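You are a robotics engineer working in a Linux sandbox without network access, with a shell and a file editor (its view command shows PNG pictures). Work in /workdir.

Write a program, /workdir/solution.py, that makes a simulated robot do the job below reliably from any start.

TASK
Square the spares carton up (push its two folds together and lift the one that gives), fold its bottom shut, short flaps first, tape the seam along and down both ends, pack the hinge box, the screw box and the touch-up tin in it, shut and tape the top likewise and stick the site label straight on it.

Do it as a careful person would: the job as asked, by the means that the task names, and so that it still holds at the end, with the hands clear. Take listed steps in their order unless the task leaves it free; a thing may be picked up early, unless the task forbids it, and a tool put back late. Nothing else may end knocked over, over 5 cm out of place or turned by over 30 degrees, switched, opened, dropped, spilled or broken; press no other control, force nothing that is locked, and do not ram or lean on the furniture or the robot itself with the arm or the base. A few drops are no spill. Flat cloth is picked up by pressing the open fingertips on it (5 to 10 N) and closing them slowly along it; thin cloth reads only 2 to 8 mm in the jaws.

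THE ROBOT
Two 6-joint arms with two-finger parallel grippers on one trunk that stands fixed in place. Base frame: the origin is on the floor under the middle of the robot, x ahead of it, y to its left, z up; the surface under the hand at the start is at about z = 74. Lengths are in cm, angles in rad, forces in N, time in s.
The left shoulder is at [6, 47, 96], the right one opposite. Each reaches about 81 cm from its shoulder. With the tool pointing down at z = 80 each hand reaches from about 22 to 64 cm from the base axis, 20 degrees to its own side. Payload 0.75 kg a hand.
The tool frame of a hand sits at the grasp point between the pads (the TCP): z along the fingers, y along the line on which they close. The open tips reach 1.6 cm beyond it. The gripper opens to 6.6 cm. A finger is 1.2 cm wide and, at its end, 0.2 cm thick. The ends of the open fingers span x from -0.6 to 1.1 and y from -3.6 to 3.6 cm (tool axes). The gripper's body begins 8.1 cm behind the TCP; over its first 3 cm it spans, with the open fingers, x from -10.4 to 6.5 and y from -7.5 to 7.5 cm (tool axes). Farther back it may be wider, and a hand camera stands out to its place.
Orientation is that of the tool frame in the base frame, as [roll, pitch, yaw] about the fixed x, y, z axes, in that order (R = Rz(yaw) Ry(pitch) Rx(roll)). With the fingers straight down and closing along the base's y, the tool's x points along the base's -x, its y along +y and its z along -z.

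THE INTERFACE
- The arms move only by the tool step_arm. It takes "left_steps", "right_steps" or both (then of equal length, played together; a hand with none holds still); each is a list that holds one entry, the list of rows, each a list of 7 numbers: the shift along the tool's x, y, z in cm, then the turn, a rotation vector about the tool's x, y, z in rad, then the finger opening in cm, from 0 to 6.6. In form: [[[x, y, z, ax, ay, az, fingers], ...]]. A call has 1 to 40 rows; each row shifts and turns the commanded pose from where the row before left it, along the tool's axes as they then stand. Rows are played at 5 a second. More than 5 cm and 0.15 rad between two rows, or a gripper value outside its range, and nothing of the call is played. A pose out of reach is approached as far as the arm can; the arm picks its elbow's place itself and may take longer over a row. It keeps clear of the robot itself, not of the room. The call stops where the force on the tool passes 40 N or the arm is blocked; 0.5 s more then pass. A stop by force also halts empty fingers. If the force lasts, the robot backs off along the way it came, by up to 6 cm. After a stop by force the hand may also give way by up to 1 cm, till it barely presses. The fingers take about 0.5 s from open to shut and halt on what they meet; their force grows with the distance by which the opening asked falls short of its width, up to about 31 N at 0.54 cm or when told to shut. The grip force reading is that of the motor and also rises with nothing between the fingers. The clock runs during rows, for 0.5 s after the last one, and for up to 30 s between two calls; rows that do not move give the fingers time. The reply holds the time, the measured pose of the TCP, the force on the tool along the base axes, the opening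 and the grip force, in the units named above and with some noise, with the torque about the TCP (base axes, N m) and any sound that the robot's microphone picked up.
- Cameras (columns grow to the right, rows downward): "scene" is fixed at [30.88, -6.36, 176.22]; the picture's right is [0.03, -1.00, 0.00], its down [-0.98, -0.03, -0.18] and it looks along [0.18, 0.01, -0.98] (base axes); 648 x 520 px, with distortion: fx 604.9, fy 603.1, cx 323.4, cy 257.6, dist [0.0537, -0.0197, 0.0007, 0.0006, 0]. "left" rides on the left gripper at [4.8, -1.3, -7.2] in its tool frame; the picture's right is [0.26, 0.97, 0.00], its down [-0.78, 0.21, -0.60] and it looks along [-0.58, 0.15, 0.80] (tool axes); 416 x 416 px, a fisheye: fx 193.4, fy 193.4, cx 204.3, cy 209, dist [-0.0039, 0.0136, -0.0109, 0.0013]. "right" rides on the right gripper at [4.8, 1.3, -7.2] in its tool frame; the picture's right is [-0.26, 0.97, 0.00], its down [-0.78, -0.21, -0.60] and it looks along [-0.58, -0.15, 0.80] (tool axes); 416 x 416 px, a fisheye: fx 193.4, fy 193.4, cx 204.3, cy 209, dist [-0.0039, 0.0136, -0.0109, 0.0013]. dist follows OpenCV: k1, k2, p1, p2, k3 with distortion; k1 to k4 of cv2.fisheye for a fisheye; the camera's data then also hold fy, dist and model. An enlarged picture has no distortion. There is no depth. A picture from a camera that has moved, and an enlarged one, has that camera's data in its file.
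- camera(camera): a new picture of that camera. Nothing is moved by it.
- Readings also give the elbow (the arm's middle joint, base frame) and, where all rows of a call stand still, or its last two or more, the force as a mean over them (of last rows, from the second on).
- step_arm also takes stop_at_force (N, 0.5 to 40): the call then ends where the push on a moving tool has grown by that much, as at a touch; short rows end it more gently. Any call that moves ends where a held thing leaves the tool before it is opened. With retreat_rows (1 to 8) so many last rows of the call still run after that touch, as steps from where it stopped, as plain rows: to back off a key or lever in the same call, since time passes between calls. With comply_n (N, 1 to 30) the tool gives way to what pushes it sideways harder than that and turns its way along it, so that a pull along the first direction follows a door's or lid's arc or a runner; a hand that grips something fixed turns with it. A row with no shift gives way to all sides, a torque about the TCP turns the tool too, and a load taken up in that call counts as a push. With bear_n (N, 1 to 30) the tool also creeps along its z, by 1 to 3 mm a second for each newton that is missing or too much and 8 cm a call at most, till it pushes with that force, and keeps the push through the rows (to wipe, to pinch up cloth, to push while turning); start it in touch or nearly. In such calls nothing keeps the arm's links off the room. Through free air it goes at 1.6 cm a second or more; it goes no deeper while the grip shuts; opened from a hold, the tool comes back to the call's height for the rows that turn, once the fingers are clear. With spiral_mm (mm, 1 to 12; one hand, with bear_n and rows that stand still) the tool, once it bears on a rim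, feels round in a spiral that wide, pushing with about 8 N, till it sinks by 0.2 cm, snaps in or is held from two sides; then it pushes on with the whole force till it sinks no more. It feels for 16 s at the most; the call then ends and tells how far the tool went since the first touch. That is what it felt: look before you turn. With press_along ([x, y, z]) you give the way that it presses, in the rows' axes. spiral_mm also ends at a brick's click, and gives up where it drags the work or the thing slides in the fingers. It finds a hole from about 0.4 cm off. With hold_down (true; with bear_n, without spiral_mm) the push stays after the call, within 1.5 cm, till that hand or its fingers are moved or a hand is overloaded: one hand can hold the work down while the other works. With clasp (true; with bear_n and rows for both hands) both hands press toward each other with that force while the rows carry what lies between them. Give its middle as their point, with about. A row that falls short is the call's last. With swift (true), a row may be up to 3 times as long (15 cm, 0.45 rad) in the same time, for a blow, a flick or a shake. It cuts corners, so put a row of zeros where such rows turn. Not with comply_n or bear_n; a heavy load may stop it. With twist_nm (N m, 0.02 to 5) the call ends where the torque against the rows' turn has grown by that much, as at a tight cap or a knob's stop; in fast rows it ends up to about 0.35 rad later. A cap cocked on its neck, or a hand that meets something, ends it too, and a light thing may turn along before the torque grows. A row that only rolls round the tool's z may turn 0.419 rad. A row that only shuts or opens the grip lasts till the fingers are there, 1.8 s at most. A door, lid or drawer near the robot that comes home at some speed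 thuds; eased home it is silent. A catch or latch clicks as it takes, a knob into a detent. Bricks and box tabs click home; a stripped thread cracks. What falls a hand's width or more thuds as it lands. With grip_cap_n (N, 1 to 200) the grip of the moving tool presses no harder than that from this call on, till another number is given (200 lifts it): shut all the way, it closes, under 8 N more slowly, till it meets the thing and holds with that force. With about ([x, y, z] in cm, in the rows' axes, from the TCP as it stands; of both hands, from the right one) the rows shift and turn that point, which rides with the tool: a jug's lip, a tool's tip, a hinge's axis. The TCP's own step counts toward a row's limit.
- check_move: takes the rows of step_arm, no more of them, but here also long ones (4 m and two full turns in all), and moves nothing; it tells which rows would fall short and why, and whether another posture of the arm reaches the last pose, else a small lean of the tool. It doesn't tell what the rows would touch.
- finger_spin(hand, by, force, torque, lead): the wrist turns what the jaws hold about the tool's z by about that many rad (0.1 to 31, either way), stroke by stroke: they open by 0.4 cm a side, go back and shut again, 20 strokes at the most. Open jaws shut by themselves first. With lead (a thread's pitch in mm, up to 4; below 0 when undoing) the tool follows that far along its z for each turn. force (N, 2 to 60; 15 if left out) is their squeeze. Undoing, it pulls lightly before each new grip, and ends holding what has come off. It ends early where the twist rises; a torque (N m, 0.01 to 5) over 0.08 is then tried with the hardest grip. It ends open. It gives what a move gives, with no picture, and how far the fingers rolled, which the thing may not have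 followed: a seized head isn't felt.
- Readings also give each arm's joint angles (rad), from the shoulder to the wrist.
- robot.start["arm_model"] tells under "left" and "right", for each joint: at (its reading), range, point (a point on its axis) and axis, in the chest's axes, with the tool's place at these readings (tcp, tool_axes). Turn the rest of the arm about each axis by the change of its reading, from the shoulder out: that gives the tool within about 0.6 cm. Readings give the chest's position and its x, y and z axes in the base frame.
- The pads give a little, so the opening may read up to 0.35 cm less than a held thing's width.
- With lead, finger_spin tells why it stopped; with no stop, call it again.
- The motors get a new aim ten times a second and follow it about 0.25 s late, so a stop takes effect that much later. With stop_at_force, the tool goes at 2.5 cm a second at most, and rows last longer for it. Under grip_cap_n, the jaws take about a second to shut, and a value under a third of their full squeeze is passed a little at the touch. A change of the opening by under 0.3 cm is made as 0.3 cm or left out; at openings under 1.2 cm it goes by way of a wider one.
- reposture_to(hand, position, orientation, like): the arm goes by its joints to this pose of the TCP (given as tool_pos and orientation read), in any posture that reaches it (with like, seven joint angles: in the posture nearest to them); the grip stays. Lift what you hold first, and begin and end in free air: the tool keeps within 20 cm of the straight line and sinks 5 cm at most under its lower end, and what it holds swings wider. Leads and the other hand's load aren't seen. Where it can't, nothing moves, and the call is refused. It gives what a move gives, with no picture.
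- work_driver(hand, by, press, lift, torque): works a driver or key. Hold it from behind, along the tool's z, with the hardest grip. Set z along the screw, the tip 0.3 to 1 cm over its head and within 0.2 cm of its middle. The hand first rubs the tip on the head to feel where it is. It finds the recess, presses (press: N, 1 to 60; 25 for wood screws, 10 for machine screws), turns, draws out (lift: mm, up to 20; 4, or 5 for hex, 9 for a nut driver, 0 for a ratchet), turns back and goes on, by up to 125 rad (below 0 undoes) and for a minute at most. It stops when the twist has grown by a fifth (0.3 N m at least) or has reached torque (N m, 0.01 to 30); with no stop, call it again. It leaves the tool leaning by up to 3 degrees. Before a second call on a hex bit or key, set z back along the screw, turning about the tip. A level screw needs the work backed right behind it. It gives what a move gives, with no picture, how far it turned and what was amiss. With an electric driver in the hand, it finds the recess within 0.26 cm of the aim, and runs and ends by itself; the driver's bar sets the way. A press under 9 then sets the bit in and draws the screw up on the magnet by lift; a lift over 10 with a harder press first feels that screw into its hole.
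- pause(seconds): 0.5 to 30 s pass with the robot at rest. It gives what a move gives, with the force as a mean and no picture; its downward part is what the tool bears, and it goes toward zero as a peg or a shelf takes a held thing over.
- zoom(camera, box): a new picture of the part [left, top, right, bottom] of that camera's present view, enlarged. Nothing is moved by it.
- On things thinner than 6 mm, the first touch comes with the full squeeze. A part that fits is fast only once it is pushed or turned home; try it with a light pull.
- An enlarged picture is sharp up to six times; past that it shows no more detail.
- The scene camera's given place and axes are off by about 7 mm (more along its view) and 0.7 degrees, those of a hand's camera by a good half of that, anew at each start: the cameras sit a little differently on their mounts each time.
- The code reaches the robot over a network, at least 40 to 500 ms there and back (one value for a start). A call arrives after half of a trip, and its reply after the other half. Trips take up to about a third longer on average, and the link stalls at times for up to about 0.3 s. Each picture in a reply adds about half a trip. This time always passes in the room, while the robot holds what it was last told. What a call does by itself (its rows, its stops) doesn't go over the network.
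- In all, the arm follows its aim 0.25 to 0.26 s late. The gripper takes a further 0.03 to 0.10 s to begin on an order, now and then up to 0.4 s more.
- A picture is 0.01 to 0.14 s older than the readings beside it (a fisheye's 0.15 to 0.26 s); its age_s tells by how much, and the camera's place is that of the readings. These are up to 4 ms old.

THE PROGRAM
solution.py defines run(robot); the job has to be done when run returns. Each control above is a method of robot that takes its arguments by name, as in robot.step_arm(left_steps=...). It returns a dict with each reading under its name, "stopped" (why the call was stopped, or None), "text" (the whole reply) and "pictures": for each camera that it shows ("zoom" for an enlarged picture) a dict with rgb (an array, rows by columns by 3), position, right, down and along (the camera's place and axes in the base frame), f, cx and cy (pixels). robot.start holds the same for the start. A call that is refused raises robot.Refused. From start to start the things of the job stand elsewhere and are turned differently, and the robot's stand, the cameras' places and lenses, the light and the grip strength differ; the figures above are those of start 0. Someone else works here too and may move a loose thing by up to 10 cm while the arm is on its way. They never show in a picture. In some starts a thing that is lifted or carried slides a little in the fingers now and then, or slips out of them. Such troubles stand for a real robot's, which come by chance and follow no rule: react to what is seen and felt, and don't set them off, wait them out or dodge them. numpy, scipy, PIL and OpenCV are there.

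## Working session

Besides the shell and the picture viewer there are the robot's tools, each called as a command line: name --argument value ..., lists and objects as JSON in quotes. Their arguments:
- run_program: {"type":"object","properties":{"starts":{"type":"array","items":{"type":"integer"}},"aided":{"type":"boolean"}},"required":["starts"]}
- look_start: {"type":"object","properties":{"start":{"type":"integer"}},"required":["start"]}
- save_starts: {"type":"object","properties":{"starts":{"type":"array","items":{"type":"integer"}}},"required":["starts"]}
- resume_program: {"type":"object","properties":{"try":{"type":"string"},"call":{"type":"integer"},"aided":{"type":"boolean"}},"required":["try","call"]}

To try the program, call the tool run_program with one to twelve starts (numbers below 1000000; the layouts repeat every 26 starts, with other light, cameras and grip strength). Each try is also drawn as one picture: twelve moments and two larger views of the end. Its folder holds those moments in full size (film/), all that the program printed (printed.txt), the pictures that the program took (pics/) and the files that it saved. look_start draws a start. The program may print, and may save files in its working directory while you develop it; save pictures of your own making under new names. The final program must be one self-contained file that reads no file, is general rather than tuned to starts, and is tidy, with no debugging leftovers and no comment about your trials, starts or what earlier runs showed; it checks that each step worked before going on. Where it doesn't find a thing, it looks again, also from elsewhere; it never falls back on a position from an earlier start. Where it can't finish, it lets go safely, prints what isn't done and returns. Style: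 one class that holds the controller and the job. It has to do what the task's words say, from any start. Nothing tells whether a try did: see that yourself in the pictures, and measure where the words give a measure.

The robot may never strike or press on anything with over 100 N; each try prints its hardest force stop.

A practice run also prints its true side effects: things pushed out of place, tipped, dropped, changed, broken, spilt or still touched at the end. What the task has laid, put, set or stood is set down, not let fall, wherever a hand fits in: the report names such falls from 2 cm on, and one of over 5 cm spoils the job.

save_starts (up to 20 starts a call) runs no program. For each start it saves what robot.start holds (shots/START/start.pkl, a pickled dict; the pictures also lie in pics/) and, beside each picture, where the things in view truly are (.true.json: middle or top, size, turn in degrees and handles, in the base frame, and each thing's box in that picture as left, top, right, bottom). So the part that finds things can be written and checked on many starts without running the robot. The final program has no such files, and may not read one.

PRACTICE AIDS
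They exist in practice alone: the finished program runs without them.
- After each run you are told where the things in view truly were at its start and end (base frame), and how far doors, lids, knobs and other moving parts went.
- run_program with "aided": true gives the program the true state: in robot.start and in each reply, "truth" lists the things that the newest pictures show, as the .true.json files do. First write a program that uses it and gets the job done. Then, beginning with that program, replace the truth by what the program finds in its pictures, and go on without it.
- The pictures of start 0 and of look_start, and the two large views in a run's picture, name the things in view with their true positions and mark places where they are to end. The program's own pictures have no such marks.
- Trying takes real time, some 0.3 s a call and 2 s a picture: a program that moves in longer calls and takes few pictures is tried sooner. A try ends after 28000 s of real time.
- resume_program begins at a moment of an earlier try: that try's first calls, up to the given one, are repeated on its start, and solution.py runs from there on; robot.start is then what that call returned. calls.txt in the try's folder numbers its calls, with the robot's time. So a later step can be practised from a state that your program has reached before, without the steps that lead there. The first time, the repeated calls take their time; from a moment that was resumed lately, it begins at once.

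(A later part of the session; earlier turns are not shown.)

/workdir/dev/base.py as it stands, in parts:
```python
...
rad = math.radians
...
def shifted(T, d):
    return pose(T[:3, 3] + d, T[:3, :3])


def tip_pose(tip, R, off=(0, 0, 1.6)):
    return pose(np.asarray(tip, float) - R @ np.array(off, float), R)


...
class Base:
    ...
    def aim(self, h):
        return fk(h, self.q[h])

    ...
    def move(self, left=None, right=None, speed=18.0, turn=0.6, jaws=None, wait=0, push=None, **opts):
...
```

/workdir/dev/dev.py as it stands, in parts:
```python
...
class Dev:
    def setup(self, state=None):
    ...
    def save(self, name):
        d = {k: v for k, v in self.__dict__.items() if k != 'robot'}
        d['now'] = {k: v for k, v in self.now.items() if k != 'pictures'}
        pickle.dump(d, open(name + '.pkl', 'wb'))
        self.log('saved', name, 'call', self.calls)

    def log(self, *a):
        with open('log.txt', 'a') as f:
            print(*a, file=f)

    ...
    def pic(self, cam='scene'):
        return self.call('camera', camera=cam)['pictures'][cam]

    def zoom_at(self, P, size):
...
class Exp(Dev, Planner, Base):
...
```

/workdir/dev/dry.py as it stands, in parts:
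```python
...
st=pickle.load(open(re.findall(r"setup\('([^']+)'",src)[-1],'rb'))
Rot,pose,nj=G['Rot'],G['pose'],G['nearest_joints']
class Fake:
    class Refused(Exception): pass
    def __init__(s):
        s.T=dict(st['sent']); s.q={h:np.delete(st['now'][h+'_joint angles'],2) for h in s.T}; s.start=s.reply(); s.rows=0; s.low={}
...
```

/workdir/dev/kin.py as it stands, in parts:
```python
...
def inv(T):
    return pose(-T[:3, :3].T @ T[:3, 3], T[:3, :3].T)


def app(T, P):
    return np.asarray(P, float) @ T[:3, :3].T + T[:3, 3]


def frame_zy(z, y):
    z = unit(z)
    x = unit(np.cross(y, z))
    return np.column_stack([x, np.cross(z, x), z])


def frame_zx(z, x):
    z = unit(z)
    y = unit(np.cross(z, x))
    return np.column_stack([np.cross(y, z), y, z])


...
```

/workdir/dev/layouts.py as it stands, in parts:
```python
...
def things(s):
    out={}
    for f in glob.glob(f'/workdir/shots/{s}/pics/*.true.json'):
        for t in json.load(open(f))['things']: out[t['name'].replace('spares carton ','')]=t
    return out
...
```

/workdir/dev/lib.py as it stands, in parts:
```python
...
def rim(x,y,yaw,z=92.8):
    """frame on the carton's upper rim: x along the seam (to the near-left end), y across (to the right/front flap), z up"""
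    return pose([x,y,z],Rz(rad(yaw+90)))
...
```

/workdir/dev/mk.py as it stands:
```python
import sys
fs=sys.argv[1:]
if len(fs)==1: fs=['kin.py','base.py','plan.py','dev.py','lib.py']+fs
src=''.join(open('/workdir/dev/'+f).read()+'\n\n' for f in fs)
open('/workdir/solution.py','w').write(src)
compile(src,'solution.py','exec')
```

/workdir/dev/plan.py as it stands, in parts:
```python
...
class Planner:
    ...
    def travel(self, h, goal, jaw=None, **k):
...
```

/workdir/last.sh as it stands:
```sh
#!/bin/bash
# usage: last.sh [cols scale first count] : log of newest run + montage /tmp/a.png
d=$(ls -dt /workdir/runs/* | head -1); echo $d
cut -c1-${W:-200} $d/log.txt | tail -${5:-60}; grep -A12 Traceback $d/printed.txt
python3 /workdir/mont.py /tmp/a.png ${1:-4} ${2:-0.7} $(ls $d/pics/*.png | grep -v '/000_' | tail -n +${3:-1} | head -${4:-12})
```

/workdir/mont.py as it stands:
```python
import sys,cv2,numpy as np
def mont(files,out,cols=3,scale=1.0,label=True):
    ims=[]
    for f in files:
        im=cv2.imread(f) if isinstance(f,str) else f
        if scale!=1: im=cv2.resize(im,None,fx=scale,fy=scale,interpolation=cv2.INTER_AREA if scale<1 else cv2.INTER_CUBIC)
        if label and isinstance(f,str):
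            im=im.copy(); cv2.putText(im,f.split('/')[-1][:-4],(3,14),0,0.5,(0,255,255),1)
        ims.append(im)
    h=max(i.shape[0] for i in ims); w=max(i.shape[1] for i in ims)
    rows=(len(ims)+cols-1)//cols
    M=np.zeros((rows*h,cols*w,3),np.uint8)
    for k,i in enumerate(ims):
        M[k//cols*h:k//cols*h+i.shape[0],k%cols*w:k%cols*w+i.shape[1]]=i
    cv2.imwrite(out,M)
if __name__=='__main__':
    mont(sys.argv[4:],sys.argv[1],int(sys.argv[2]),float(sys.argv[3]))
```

View /tmp/a.png

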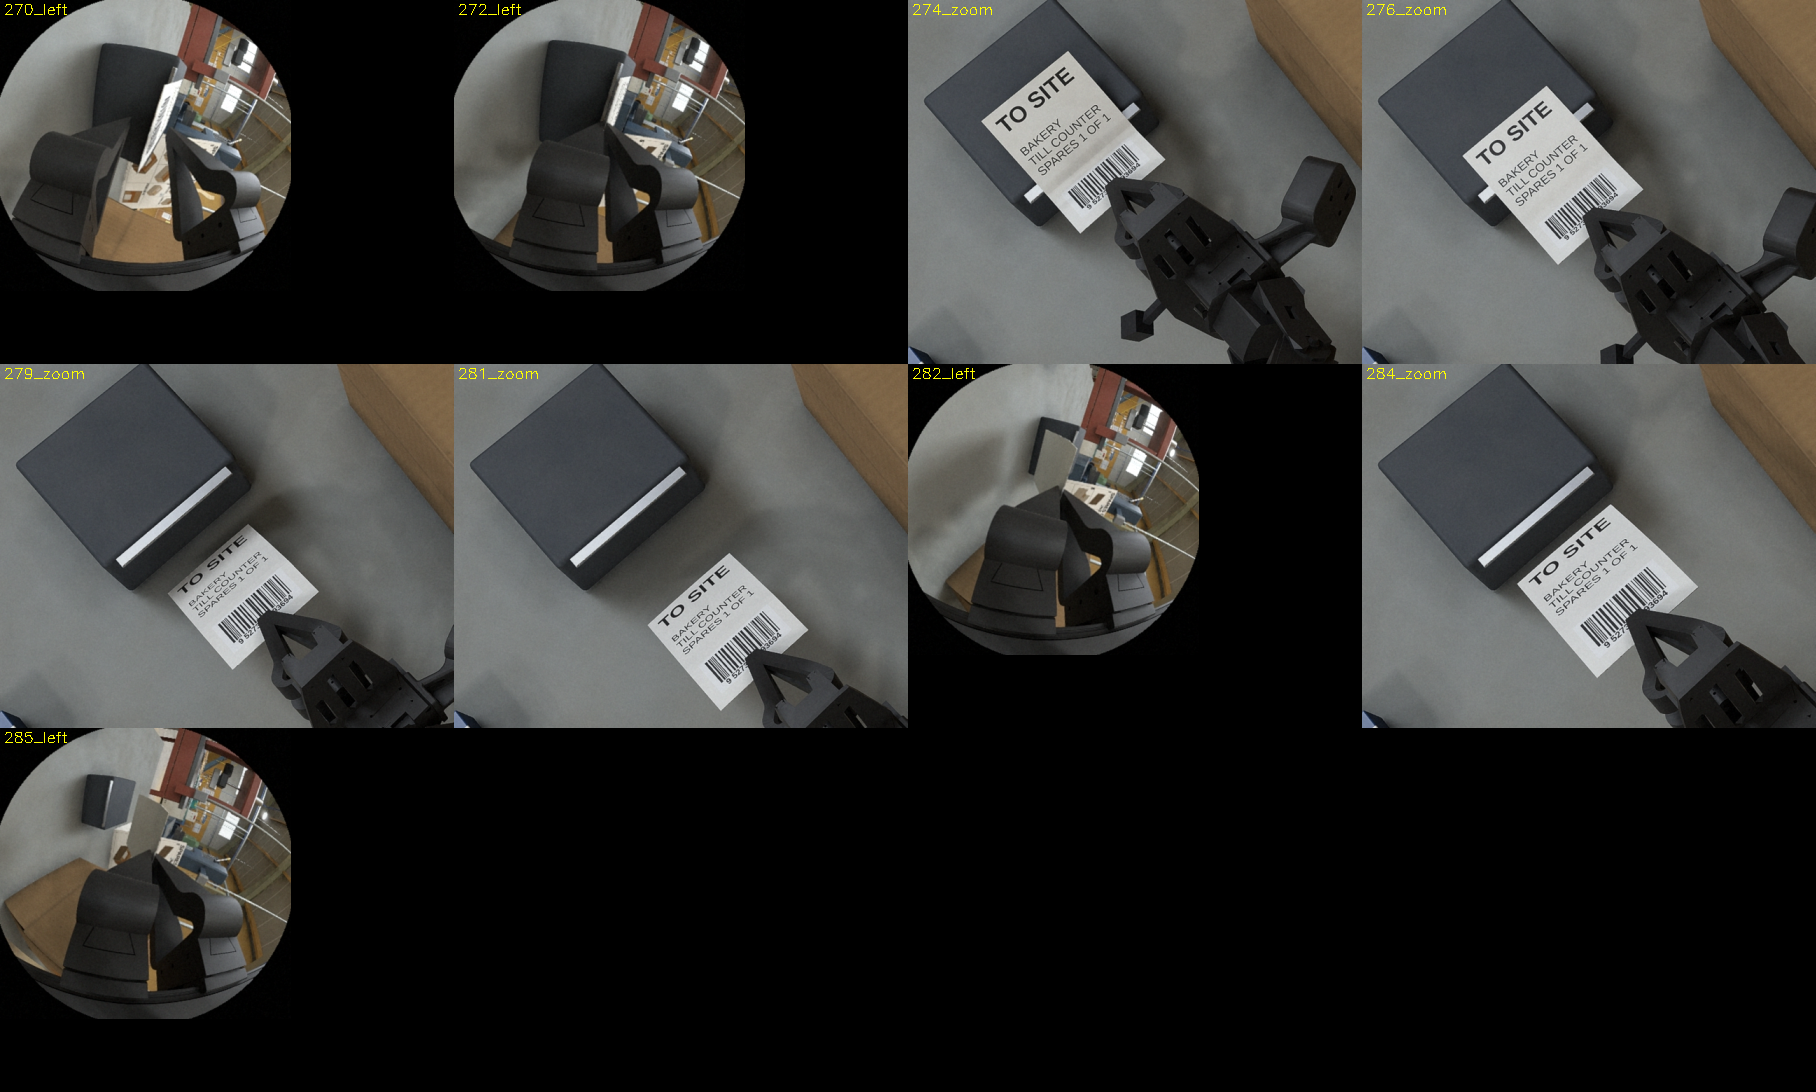

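```bash
cd /workdir/dev
cat > e43.py <<'E'
def run(robot):
    b=Exp(robot).setup('/workdir/runs/056_start26/l1.pkl')
    K=rim(44.7,-10.5,84,92.9)
    def lay(e,z,p=20,c=4.2): return K@pose([e,-c,z],frame_zy(-X*math.cos(rad(p))-Z*math.sin(rad(p)),Z))
    def see(tag):
        b.st(tag,'l'); b.zoom_at([45,-8,93],26); t=b.things['site label']; P=app(inv(K),t['centre'])
        b.log('   label e,c,z',(P*[1,-1,1]).round(1),t['yaw'],t['tilt'],t['foot_top_z'],'carton',b.things['inside']['top'],b.things['inside']['yaw'])
    b.move(left=[shifted(b.aim('left'),8*Z),lay(3.9,10)])
    b.move(left=lay(3.9,7),speed=5); see('over')
    for e,z in ((3.9,5.5),(4.9,3.5),(5.5,1.2)):
        b.move(left=lay(e,z),speed=3); see(f'lay {z}')
    b.pic('left'); b.save('l2')
    b.move(left=lay(5.5,1.9),jaws={'left':1.6},wait=2); see('open'); b.pic('left')
    b.move(left=lay(8.5,2.0),speed=3); see('back 3'); b.pic('left')
    b.move(left=lay(13,4),speed=5); see('back 8'); b.pic('left'); b.save('l3')
E
python3 mk.py e43.py; python3 dry.py; tail -5 /tmp/dry/log.txt
```

```text
dry ok, least spare/limit/j5 {'left': array([5.2 , 0.42, 0.97])}
   label e,c,z [ 0.6 23.6  0.1] -90.0 36 [89.9, 96.0] carton [44.8, -10.5, 92.1] -6.0
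  NOTE 249 
[249] back 8 L p[32.  -4.7 98.2] e[-0.2  0.2  1.3] F[ 0. -1. -4.] w0.0
   label e,c,z [ 0.6 23.6  0.1] -90.0 36 [89.9, 96.0] carton [44.8, -10.5, 92.1] -6.0
saved l3 call 251
```

resume_program --try "056_start26" --call 232 --aided true

```text
start 26: the program ran to its end; ended at 380 s after 19 calls; force stops 0; side effects: site label is still touched; picture: runs/057_start26/film.png
truly, at the start (base frame, cm): spares carton middle [50.0, -11.5, 74.2], turned -90.0 degrees; hinge box middle [45.9, 22.0, 75.8], turned -91.0 degrees; spares carton inside top [45.5, -11.5, 82.8], turned -90.0 degrees; screw box middle [46.3, 9.3, 75.9], turned -115.0 degrees; touch-up tin middle [33.6, 8.6, 76.0], turned -113.0 degrees; site label middle [60.5, 13.0, 81.5], turned -90.0 degrees; spares carton back bottom flap middle [40.6, -28.5, 75.2], turned to 0.0 degrees (shut 90.0, open 0.0); spares carton back wall middle [50.0, -28.5, 75.2], turned to 178.0 degrees (shut 90.0, open 0.0); spares carton front bottom flap middle [40.6, -11.5, 74.2], turned to 0.0 degrees (shut 90.0, open 0.0); spares carton left bottom flap middle [41.0, -8.0, 74.9], turned to 0.0 degrees (shut 90.0, open 0.0); spares carton left wall middle [50.0, -8.0, 74.9], turned to 2.0 degrees (shut 90.0, open 0.0); spares carton back top flap middle [59.4, -28.5, 75.2], turned to 0.0 degrees (shut 90.0, open 0.0); spares carton front top flap middle [59.4, -11.5, 74.2], turned to 0.0 degrees (shut 90.0, open 0.0); spares carton left top flap middle [59.0, -8.0, 74.9], turned to 0.0 degrees (shut 90.0, open 0.0); label feeder middle [63.1, 13.0, 77.7], turned -90.0 degrees; red tape gun middle [50.9, -53.3, 76.9], turned 5.0 degrees
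truly, at the end (base frame, cm): spares carton middle [39.9, -16.3, 87.6], turned 13.0 degrees; hinge box middle [53.9, 36.2, 75.8], turned -90.0 degrees; spares carton inside top [38.0, -7.9, 92.1], turned 13.0 degrees; screw box middle [43.2, 39.1, 75.9], turned -115.0 degrees; site label middle [37.6, -3.6, 94.5], turned -78.0 degrees; spares carton back bottom flap middle [37.6, -3.5, 92.7], turned to 90.2 degrees (shut 90.0, open 0.0); spares carton left bottom flap middle [30.6, -9.7, 92.3], turned to 90.0 degrees (shut 90.0, open 0.0); spares carton front bottom flap middle [38.9, -12.1, 92.7], turned to 90.2 degrees (shut 90.0, open 0.0); spares carton front top flap middle [39.9, -16.3, 78.3], turned to 0.9 degrees (shut 90.0, open 0.0); spares carton back wall middle [36.7, 0.7, 87.6], turned to 92.2 degrees (shut 90.0, open 0.0); spares carton left wall middle [26.4, -10.5, 87.6], turned to 87.8 degrees (shut 90.0, open 0.0); spares carton right bottom flap middle [45.9, -5.9, 92.3], turned to 90.0 degrees (shut 90.0, open 0.0); spares carton back top flap middle [36.7, 0.7, 78.3], turned to 0.8 degrees (shut 90.0, open 0.0); spares carton right wall middle [50.2, -5.1, 87.6], turned to 87.8 degrees (shut 90.0, open 0.0); red tape gun middle [50.9, -53.5, 76.9], turned 6.0 degrees; label feeder middle [63.1, 13.0, 77.7], turned -90.0 degrees
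truly, parts that move: spares carton back bottom flap turns from 90 (shut) to 0 (open) degrees: 0 at the start, 0 to 90.3 on the way, 90.2 at the end; spares carton back wall turns from 90 (shut) to 0 (open) degrees: 178 at the start, 92.2 to 178 on the way, 92.2 at the end; spares carton front bottom flap turns from 90 (shut) to 0 (open) degrees: 0 at the start, 0 to 90.2 on the way, 90.2 at the end; spares carton left bottom flap turns from 90 (shut) to 0 (open) degrees: 0 at the start, 0 to 90 on the way, 90 at the end; spares carton left wall turns from 90 (shut) to 0 (open) degrees: 2 at the start, 2 to 87.8 on the way, 87.8 at the end; spares carton back top flap turns from 90 (shut) to 0 (open) degrees: 0 at the start, 0 to 0.8 on the way, 0.8 at the end; spares carton front top flap turns from 90 (shut) to 0 (open) degrees: 0 at the start, 0 to 1.3 on the way, 0.9 at the end; spares carton left top flap turns from 90 (shut) to 0 (open) degrees: 0 at the start, 0 to 5.9 on the way, 5.9 at the end
```

```bash
cd /workdir; W=330 ./last.sh 4 0.7 0 12
```

```text
/workdir/runs/057_start26
[234] over L p[41.  -6.3 99.6] e[-0.3 -0.4 -0.3] F[ 0. -1.  1.] w0.0
   label e,c,z [-1.   4.2  3.5] -96.0 36 [93.4, 99.5] carton [44.8, -10.5, 92.1] -6.0
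[236] lay 5.5 L p[41.  -6.2 98. ] e[-0.3 -0.3 -0.4] F[-0. -1.  2.] w0.0
   label e,c,z [-1.3  4.4  2.5] -96.0 29 [92.9, 98.0] carton [44.8, -10.5, 92.1] -6.0
[238] lay 3.5 L p[40.  -5.9 96. ] e[-0.2 -0.1 -0.4] F[-1. -0.  2.] w0.0
   label e,c,z [-0.7  4.5  1.5] -96.0 16 [92.9, 96.0] carton [44.8, -10.5, 92.1] -6.0
[240] lay 1.2 L p[39.7 -5.9 94.2] e[-0.  -0.2  0.1] F[ 0. -2.  6.] w0.0
   label e,c,z [-0.4  4.4  0.6] -96.0 1 [92.9, 94.2] carton [44.8, -10.4, 92.1] -6.0
saved l2 call 242
[243] open L p[39.6 -5.9 94.8] e[-0.1 -0.1 -0. ] F[ 1.  0. -3.] w1.6
   label e,c,z [-0.1  4.5  0.5] -96.0 6 [92.9, 93.9] carton [44.6, -10.3, 92.1] -5.0
[246] back 3 L p[36.6 -5.5 94.8] e[-0.1 -0.1 -0.1] F[ 2. -9. -3.] w1.6
   label e,c,z [3.  5.1 0.5] -89.0 7 [92.9, 94.0] carton [42.2, -9.4, 92.1] 1.0
[249] back 8 L p[32.  -5.  96.7] e[-0.2 -0.1 -0.2] F[ 2. -9. -2.] w1.61
   label e,c,z [7.8 6.1 1.6] -78.0 27 [92.9, 96.1] carton [38.0, -7.9, 92.1] 13.0
saved l3 call 251
```

View /tmp/a.png

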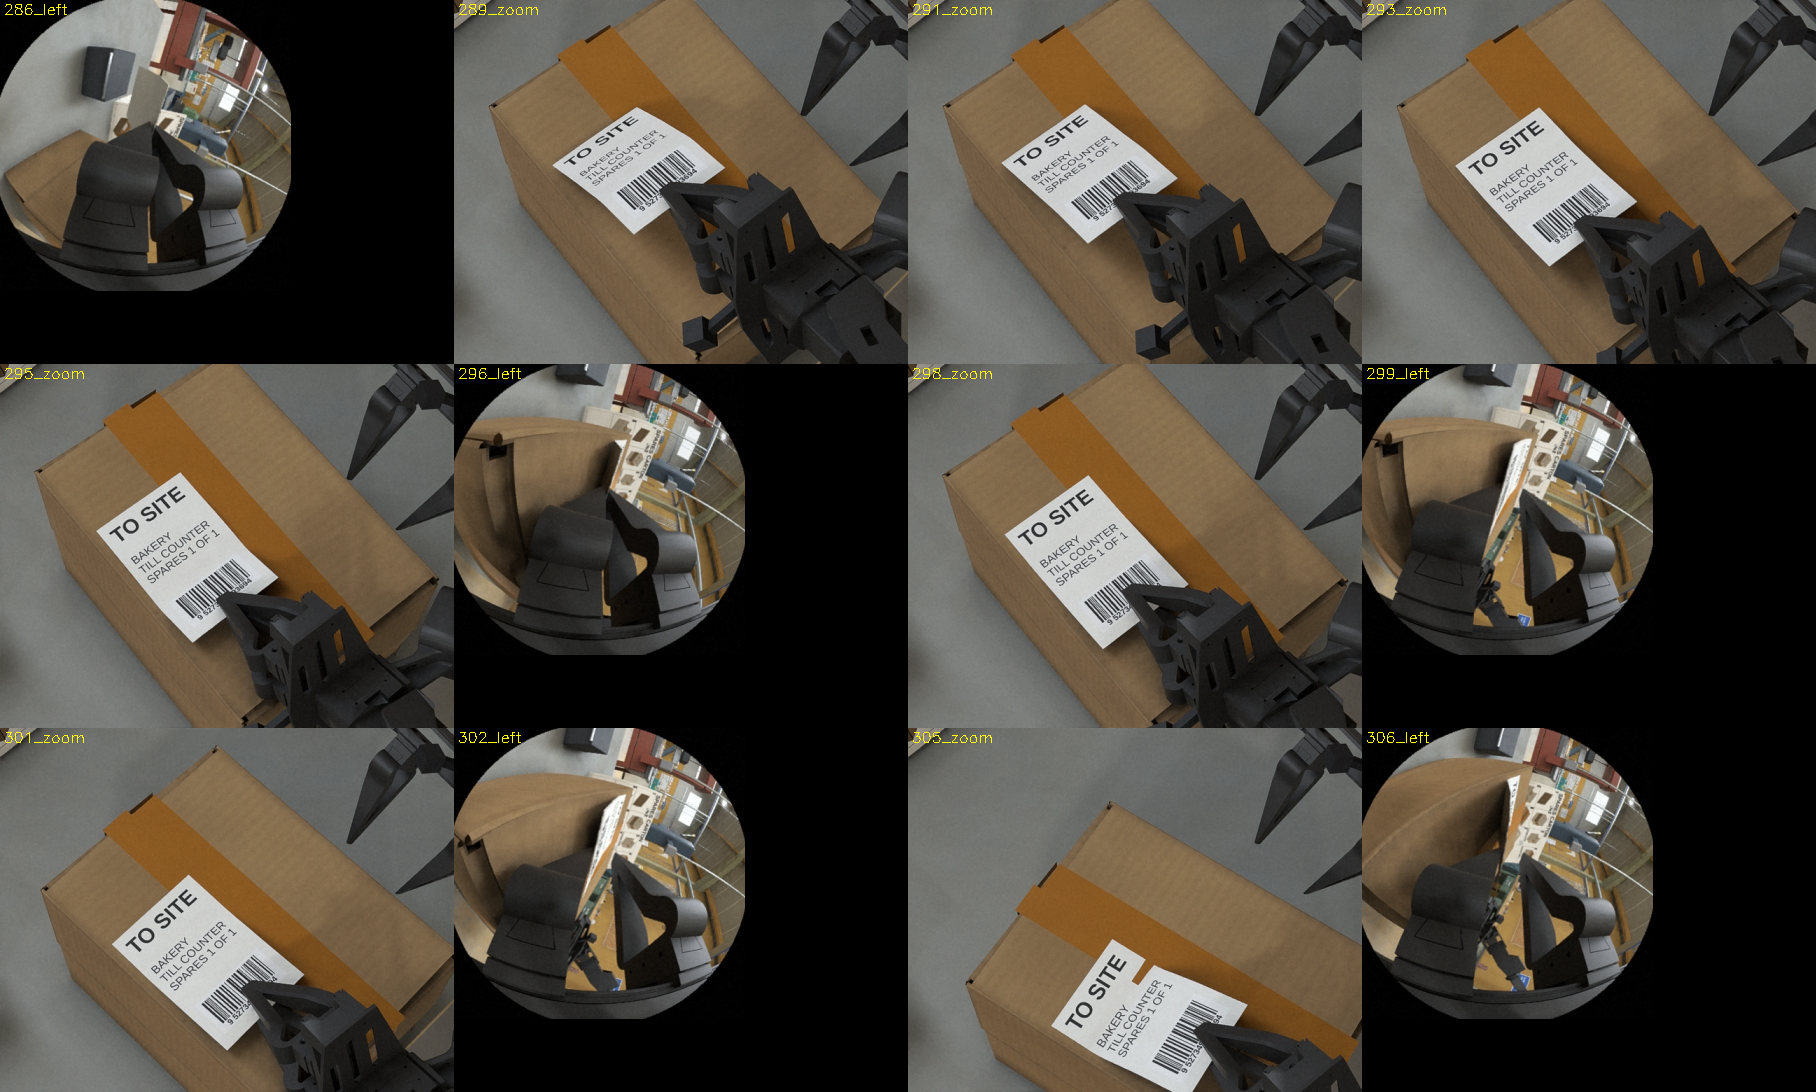

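```bash
cd /workdir/dev; cat > e44.py <<'E'
def run(robot):
    b=Exp(robot).setup('/workdir/runs/057_start26/l2.pkl')
    K=rim(44.7,-10.5,84,92.9)
    def lay(e,z,p=20,c=4.2): return K@pose([e,-c,z],frame_zy(-X*math.cos(rad(p))-Z*math.sin(rad(p)),Z))
    def dab(e,z,c=4.3,l=25): return K@tip_pose([e,-c,z],frame_zx(-Z*math.cos(rad(l))-Y*math.sin(rad(l)),Y))
    def see(tag):
        b.st(tag,'lr'); b.zoom_at([45,-8,93],26); t=b.things['site label']; P=app(inv(K),t['centre'])
        b.log('   label e,c,z',(P*[1,-1,1]).round(1),t['yaw'],t['tilt'],t['foot_top_z'],'carton',b.things['inside']['top'],b.things['inside']['yaw'])
    b.travel('right',dab(-4,6),0)
    for e in (-4,-1.5,1):
        b.move(right=dab(e,1.5),speed=8,push={'right':0*Z})
        b.move(right=[dab(e,0.2)]*2,speed=3,push={'right':[0*Z,-8*Z]},wait=1); see(f'dab {e}')
        if e<1: b.move(right=dab(e,1.5),speed=5,push={'right':0*Z})
    b.save('l4')
    b.move(left=lay(5.5,1.8),jaws={'left':1.4},wait=2); see('open')
    for e in (6.5,7.5,9):
        b.move(left=lay(e,1.8),speed=2); see(f'back {e}')
    b.move(left=lay(14,4),speed=5); see('back 8'); b.pic('left')
    b.move(right=dab(1,1.5),speed=5,push={'right':0*Z}); b.move(right=dab(4.2,2.5)); b.move(right=[dab(4.2,0.2)]*2,speed=3,push={'right':[0*Z,-8*Z]},wait=1); see('dab near')
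    b.move(right=dab(4.2,1.5),speed=5,push={'right':0*Z}); b.move(right=dab(4,12,c=-8)); see('off');b.pic('left'); b.save('l5')
E
python3 mk.py e44.py; python3 dry.py; grep tight /tmp/dry/log.txt
```

```text
dry ok, least spare/limit/j5 {'right': array([3.36, 0.56, 0.98]), 'left': array([7.35, 0.47, 1.07])}
  tight  left {'arm': 1.5}
  tight  right {'arm': 1.5}
  tight  left {'arm': 0.8}
  tight  right {'arm': 0.8}
  tight  left {'arm': 1.6}
  tight  right {'arm': 1.6}
```

resume_program --try "057_start26" --call 242 --aided true

```text
start 26: the program ran to its end; ended at 411 s after 31 calls; force stops 0; side effects: none; picture: runs/058_start26/film.png
truly, at the start (base frame, cm): spares carton middle [50.0, -11.5, 74.2], turned -90.0 degrees; hinge box middle [45.9, 22.0, 75.8], turned -91.0 degrees; spares carton inside top [45.5, -11.5, 82.8], turned -90.0 degrees; screw box middle [46.3, 9.3, 75.9], turned -115.0 degrees; touch-up tin middle [33.6, 8.6, 76.0], turned -113.0 degrees; site label middle [60.5, 13.0, 81.5], turned -90.0 degrees; spares carton back bottom flap middle [40.6, -28.5, 75.2], turned to 0.0 degrees (shut 90.0, open 0.0); spares carton back wall middle [50.0, -28.5, 75.2], turned to 178.0 degrees (shut 90.0, open 0.0); spares carton front bottom flap middle [40.6, -11.5, 74.2], turned to 0.0 degrees (shut 90.0, open 0.0); spares carton left bottom flap middle [41.0, -8.0, 74.9], turned to 0.0 degrees (shut 90.0, open 0.0); spares carton left wall middle [50.0, -8.0, 74.9], turned to 2.0 degrees (shut 90.0, open 0.0); spares carton back top flap middle [59.4, -28.5, 75.2], turned to 0.0 degrees (shut 90.0, open 0.0); spares carton front top flap middle [59.4, -11.5, 74.2], turned to 0.0 degrees (shut 90.0, open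 0.0); spares carton left top flap middle [59.0, -8.0, 74.9], turned to 0.0 degrees (shut 90.0, open 0.0); label feeder middle [63.1, 13.0, 77.7], turned -90.0 degrees; red tape gun middle [50.9, -53.3, 76.9], turned 5.0 degrees
truly, at the end (base frame, cm): spares carton middle [43.9, -19.1, 87.6], turned -6.0 degrees; hinge box middle [53.9, 36.2, 75.8], turned -90.0 degrees; spares carton inside top [44.7, -10.5, 92.1], turned -6.0 degrees; screw box middle [43.2, 39.1, 75.9], turned -115.0 degrees; site label middle [45.4, -6.2, 92.9], turned -96.0 degrees; spares carton left bottom flap middle [37.2, -9.9, 92.3], turned to 90.0 degrees (shut 90.0, open 0.0); spares carton left wall middle [32.9, -9.3, 87.6], turned to 87.8 degrees (shut 90.0, open 0.0); spares carton front bottom flap middle [44.3, -14.8, 92.7], turned to 90.1 degrees (shut 90.0, open 0.0); spares carton back bottom flap middle [45.8, -6.2, 92.7], turned to 90.3 degrees (shut 90.0, open 0.0); spares carton back wall middle [46.2, -1.9, 87.6], turned to 92.2 degrees (shut 90.0, open 0.0); spares carton left top flap middle [33.4, -9.3, 78.7], turned to 5.9 degrees (shut 90.0, open 0.0); spares carton right bottom flap middle [52.9, -11.1, 92.3], turned to 90.0 degrees (shut 90.0, open 0.0); spares carton back top flap middle [46.2, -1.9, 78.3], turned to 0.5 degrees (shut 90.0, open 0.0); spares carton right wall middle [57.2, -11.7, 87.6], turned to 87.8 degrees (shut 90.0, open 0.0); spares carton front top flap middle [43.9, -19.0, 78.3], turned to 1.2 degrees (shut 90.0, open 0.0); label feeder middle [63.1, 13.0, 77.7], turned -90.0 degrees
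truly, parts that move: spares carton back bottom flap turns from 90 (shut) to 0 (open) degrees: 0 at the start, 0 to 90.3 on the way, 90.3 at the end; spares carton back wall turns from 90 (shut) to 0 (open) degrees: 178 at the start, 92.2 to 178 on the way, 92.2 at the end; spares carton front bottom flap turns from 90 (shut) to 0 (open) degrees: 0 at the start, 0 to 90.2 on the way, 90.1 at the end; spares carton left bottom flap turns from 90 (shut) to 0 (open) degrees: 0 at the start, 0 to 90 on the way, 90 at the end; spares carton left wall turns from 90 (shut) to 0 (open) degrees: 2 at the start, 2 to 87.8 on the way, 87.8 at the end; spares carton back top flap turns from 90 (shut) to 0 (open) degrees: 0 at the start, -0.1 to 2.3 on the way, 0.5 at the end; spares carton front top flap turns from 90 (shut) to 0 (open) degrees: 0 at the start, -0.7 to 1.8 on the way, 1.2 at the end; spares carton left top flap turns from 90 (shut) to 0 (open) degrees: 0 at the start, 0 to 5.9 on the way, 5.9 at the end
```

```bash
cd /workdir; W=330 ./last.sh 5 0.6 0 15 40
```

```text
/workdir/runs/058_start26
[245] dab -4 L p[39.7 -5.9 94.2] e[ 0.  -0.2  0.1] F[-0. -1.  6.] w0.01 R p[48.9 -7.1 94.6] e[-0.2  0.2  0.1] F[-5. -5. 18.] w0.0
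   label e,c,z [-0.4  4.5  0.6] -96.0 0 [92.8, 94.2] carton [44.8, -10.4, 92.1] -6.0
[249] dab -1.5 L p[39.7 -5.9 94.2] e[ 0.  -0.2  0.1] F[-1.  2.  6.] w0.01 R p[46.5 -7.  94.6] e[-0.1  0.   0.1] F[-4. -5. 19.] w0.0
   label e,c,z [-0.4  4.5  0.6] -96.0 0 [92.8, 94.2] carton [44.8, -10.4, 92.1] -6.0
[253] dab 1 L p[39.7 -5.9 94.2] e[ 0.  -0.2  0.1] F[-0. -0.  6.] w0.01 R p[44.  -6.7 94.6] e[-0.1  0.1  0.1] F[-3. -3. 18.] w0.0
  tight  left {'arm': 1.5}
  tight  right {'arm': 1.5}
   label e,c,z [-0.4  4.5  0.6] -96.0 0 [92.8, 94.2] carton [44.8, -10.4, 92.1] -6.0
saved l4 call 254
[255] open L p[39.3 -6.  94.7] e[-0.3 -0.3  0. ] F[ 1. -5. -3.] w1.42 R p[43.9 -6.6 94.6] e[-0.1  0.2  0.1] F[-2. -2. 18.] w0.0
  tight  left {'arm': 0.8}
  tight  right {'arm': 0.8}
   label e,c,z [-0.3  4.5  0.5] -96.0 0 [92.8, 93.9] carton [44.8, -10.3, 92.1] -6.0
[257] back 6.5 L p[38.4 -5.8 94.6] e[-0.3 -0.2 -0.1] F[ 1. -8. -3.] w1.42 R p[43.9 -6.6 94.6] e[-0.1  0.2  0.1] F[-1. -1. 19.] w0.0
  tight  left {'arm': 1.6}
  tight  right {'arm': 1.6}
   label e,c,z [-0.3  4.5  0.3] -96.0 0 [92.8, 93.6] carton [44.8, -10.3, 92.1] -6.0
[259] back 7.5 L p[37.4 -5.7 94.6] e[-0.2 -0.1 -0.1] F[  3. -10.  -4.] w1.42 R p[43.9 -6.6 94.6] e[-0.1  0.2  0.1] F[-1. -2. 18.] w0.0
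   label e,c,z [-0.3  4.5  0.3] -96.0 0 [92.8, 93.5] carton [44.8, -10.3, 92.1] -6.0
[261] back 9 L p[35.9 -5.4 94.6] e[-0.3 -0.  -0.1] F[ 3. -9. -4.] w1.42 R p[43.9 -6.6 94.6] e[-0.1  0.2  0.1] F[-2. -1. 18.] w0.0
   label e,c,z [-0.3  4.5  0.3] -96.0 0 [92.8, 93.5] carton [44.8, -10.3, 92.1] -6.0
[263] back 8 L p[31.  -5.  96.8] e[-0.2 -0.1 -0.1] F[ 1. -9. -4.] w1.42 R p[43.9 -6.6 94.6] e[-0.1  0.2  0.1] F[-1. -2. 18.] w0.0
   label e,c,z [-0.3  4.5  0.3] -96.0 0 [92.8, 93.5] carton [44.8, -10.3, 92.1] -6.0
[268] dab near L p[31.  -5.  96.8] e[-0.2 -0.1 -0.1] F[ 2. -9. -2.] w1.42 R p[40.6 -6.1 94.6] e[-0.3  0.3  0.1] F[-1. -1. 20.] w0.0
   label e,c,z [-0.3  4.7  0. ] -96.0 0 [92.8, 93.0] carton [44.8, -10.2, 92.1] -6.0
[271] off L p[31.  -5.  96.8] e[-0.2 -0.1 -0.1] F[ 2. -9. -2.] w1.42 R p[ 39.9 -18.8 105.5] e[ 0.1 -0.1 -0.9] F[6. 4. 1.] w0.0
   label e,c,z [-0.2  4.3  0. ] -96.0 0 [92.8, 93.0] carton [44.7, -10.5, 92.1] -6.0
saved l5 call 273
```

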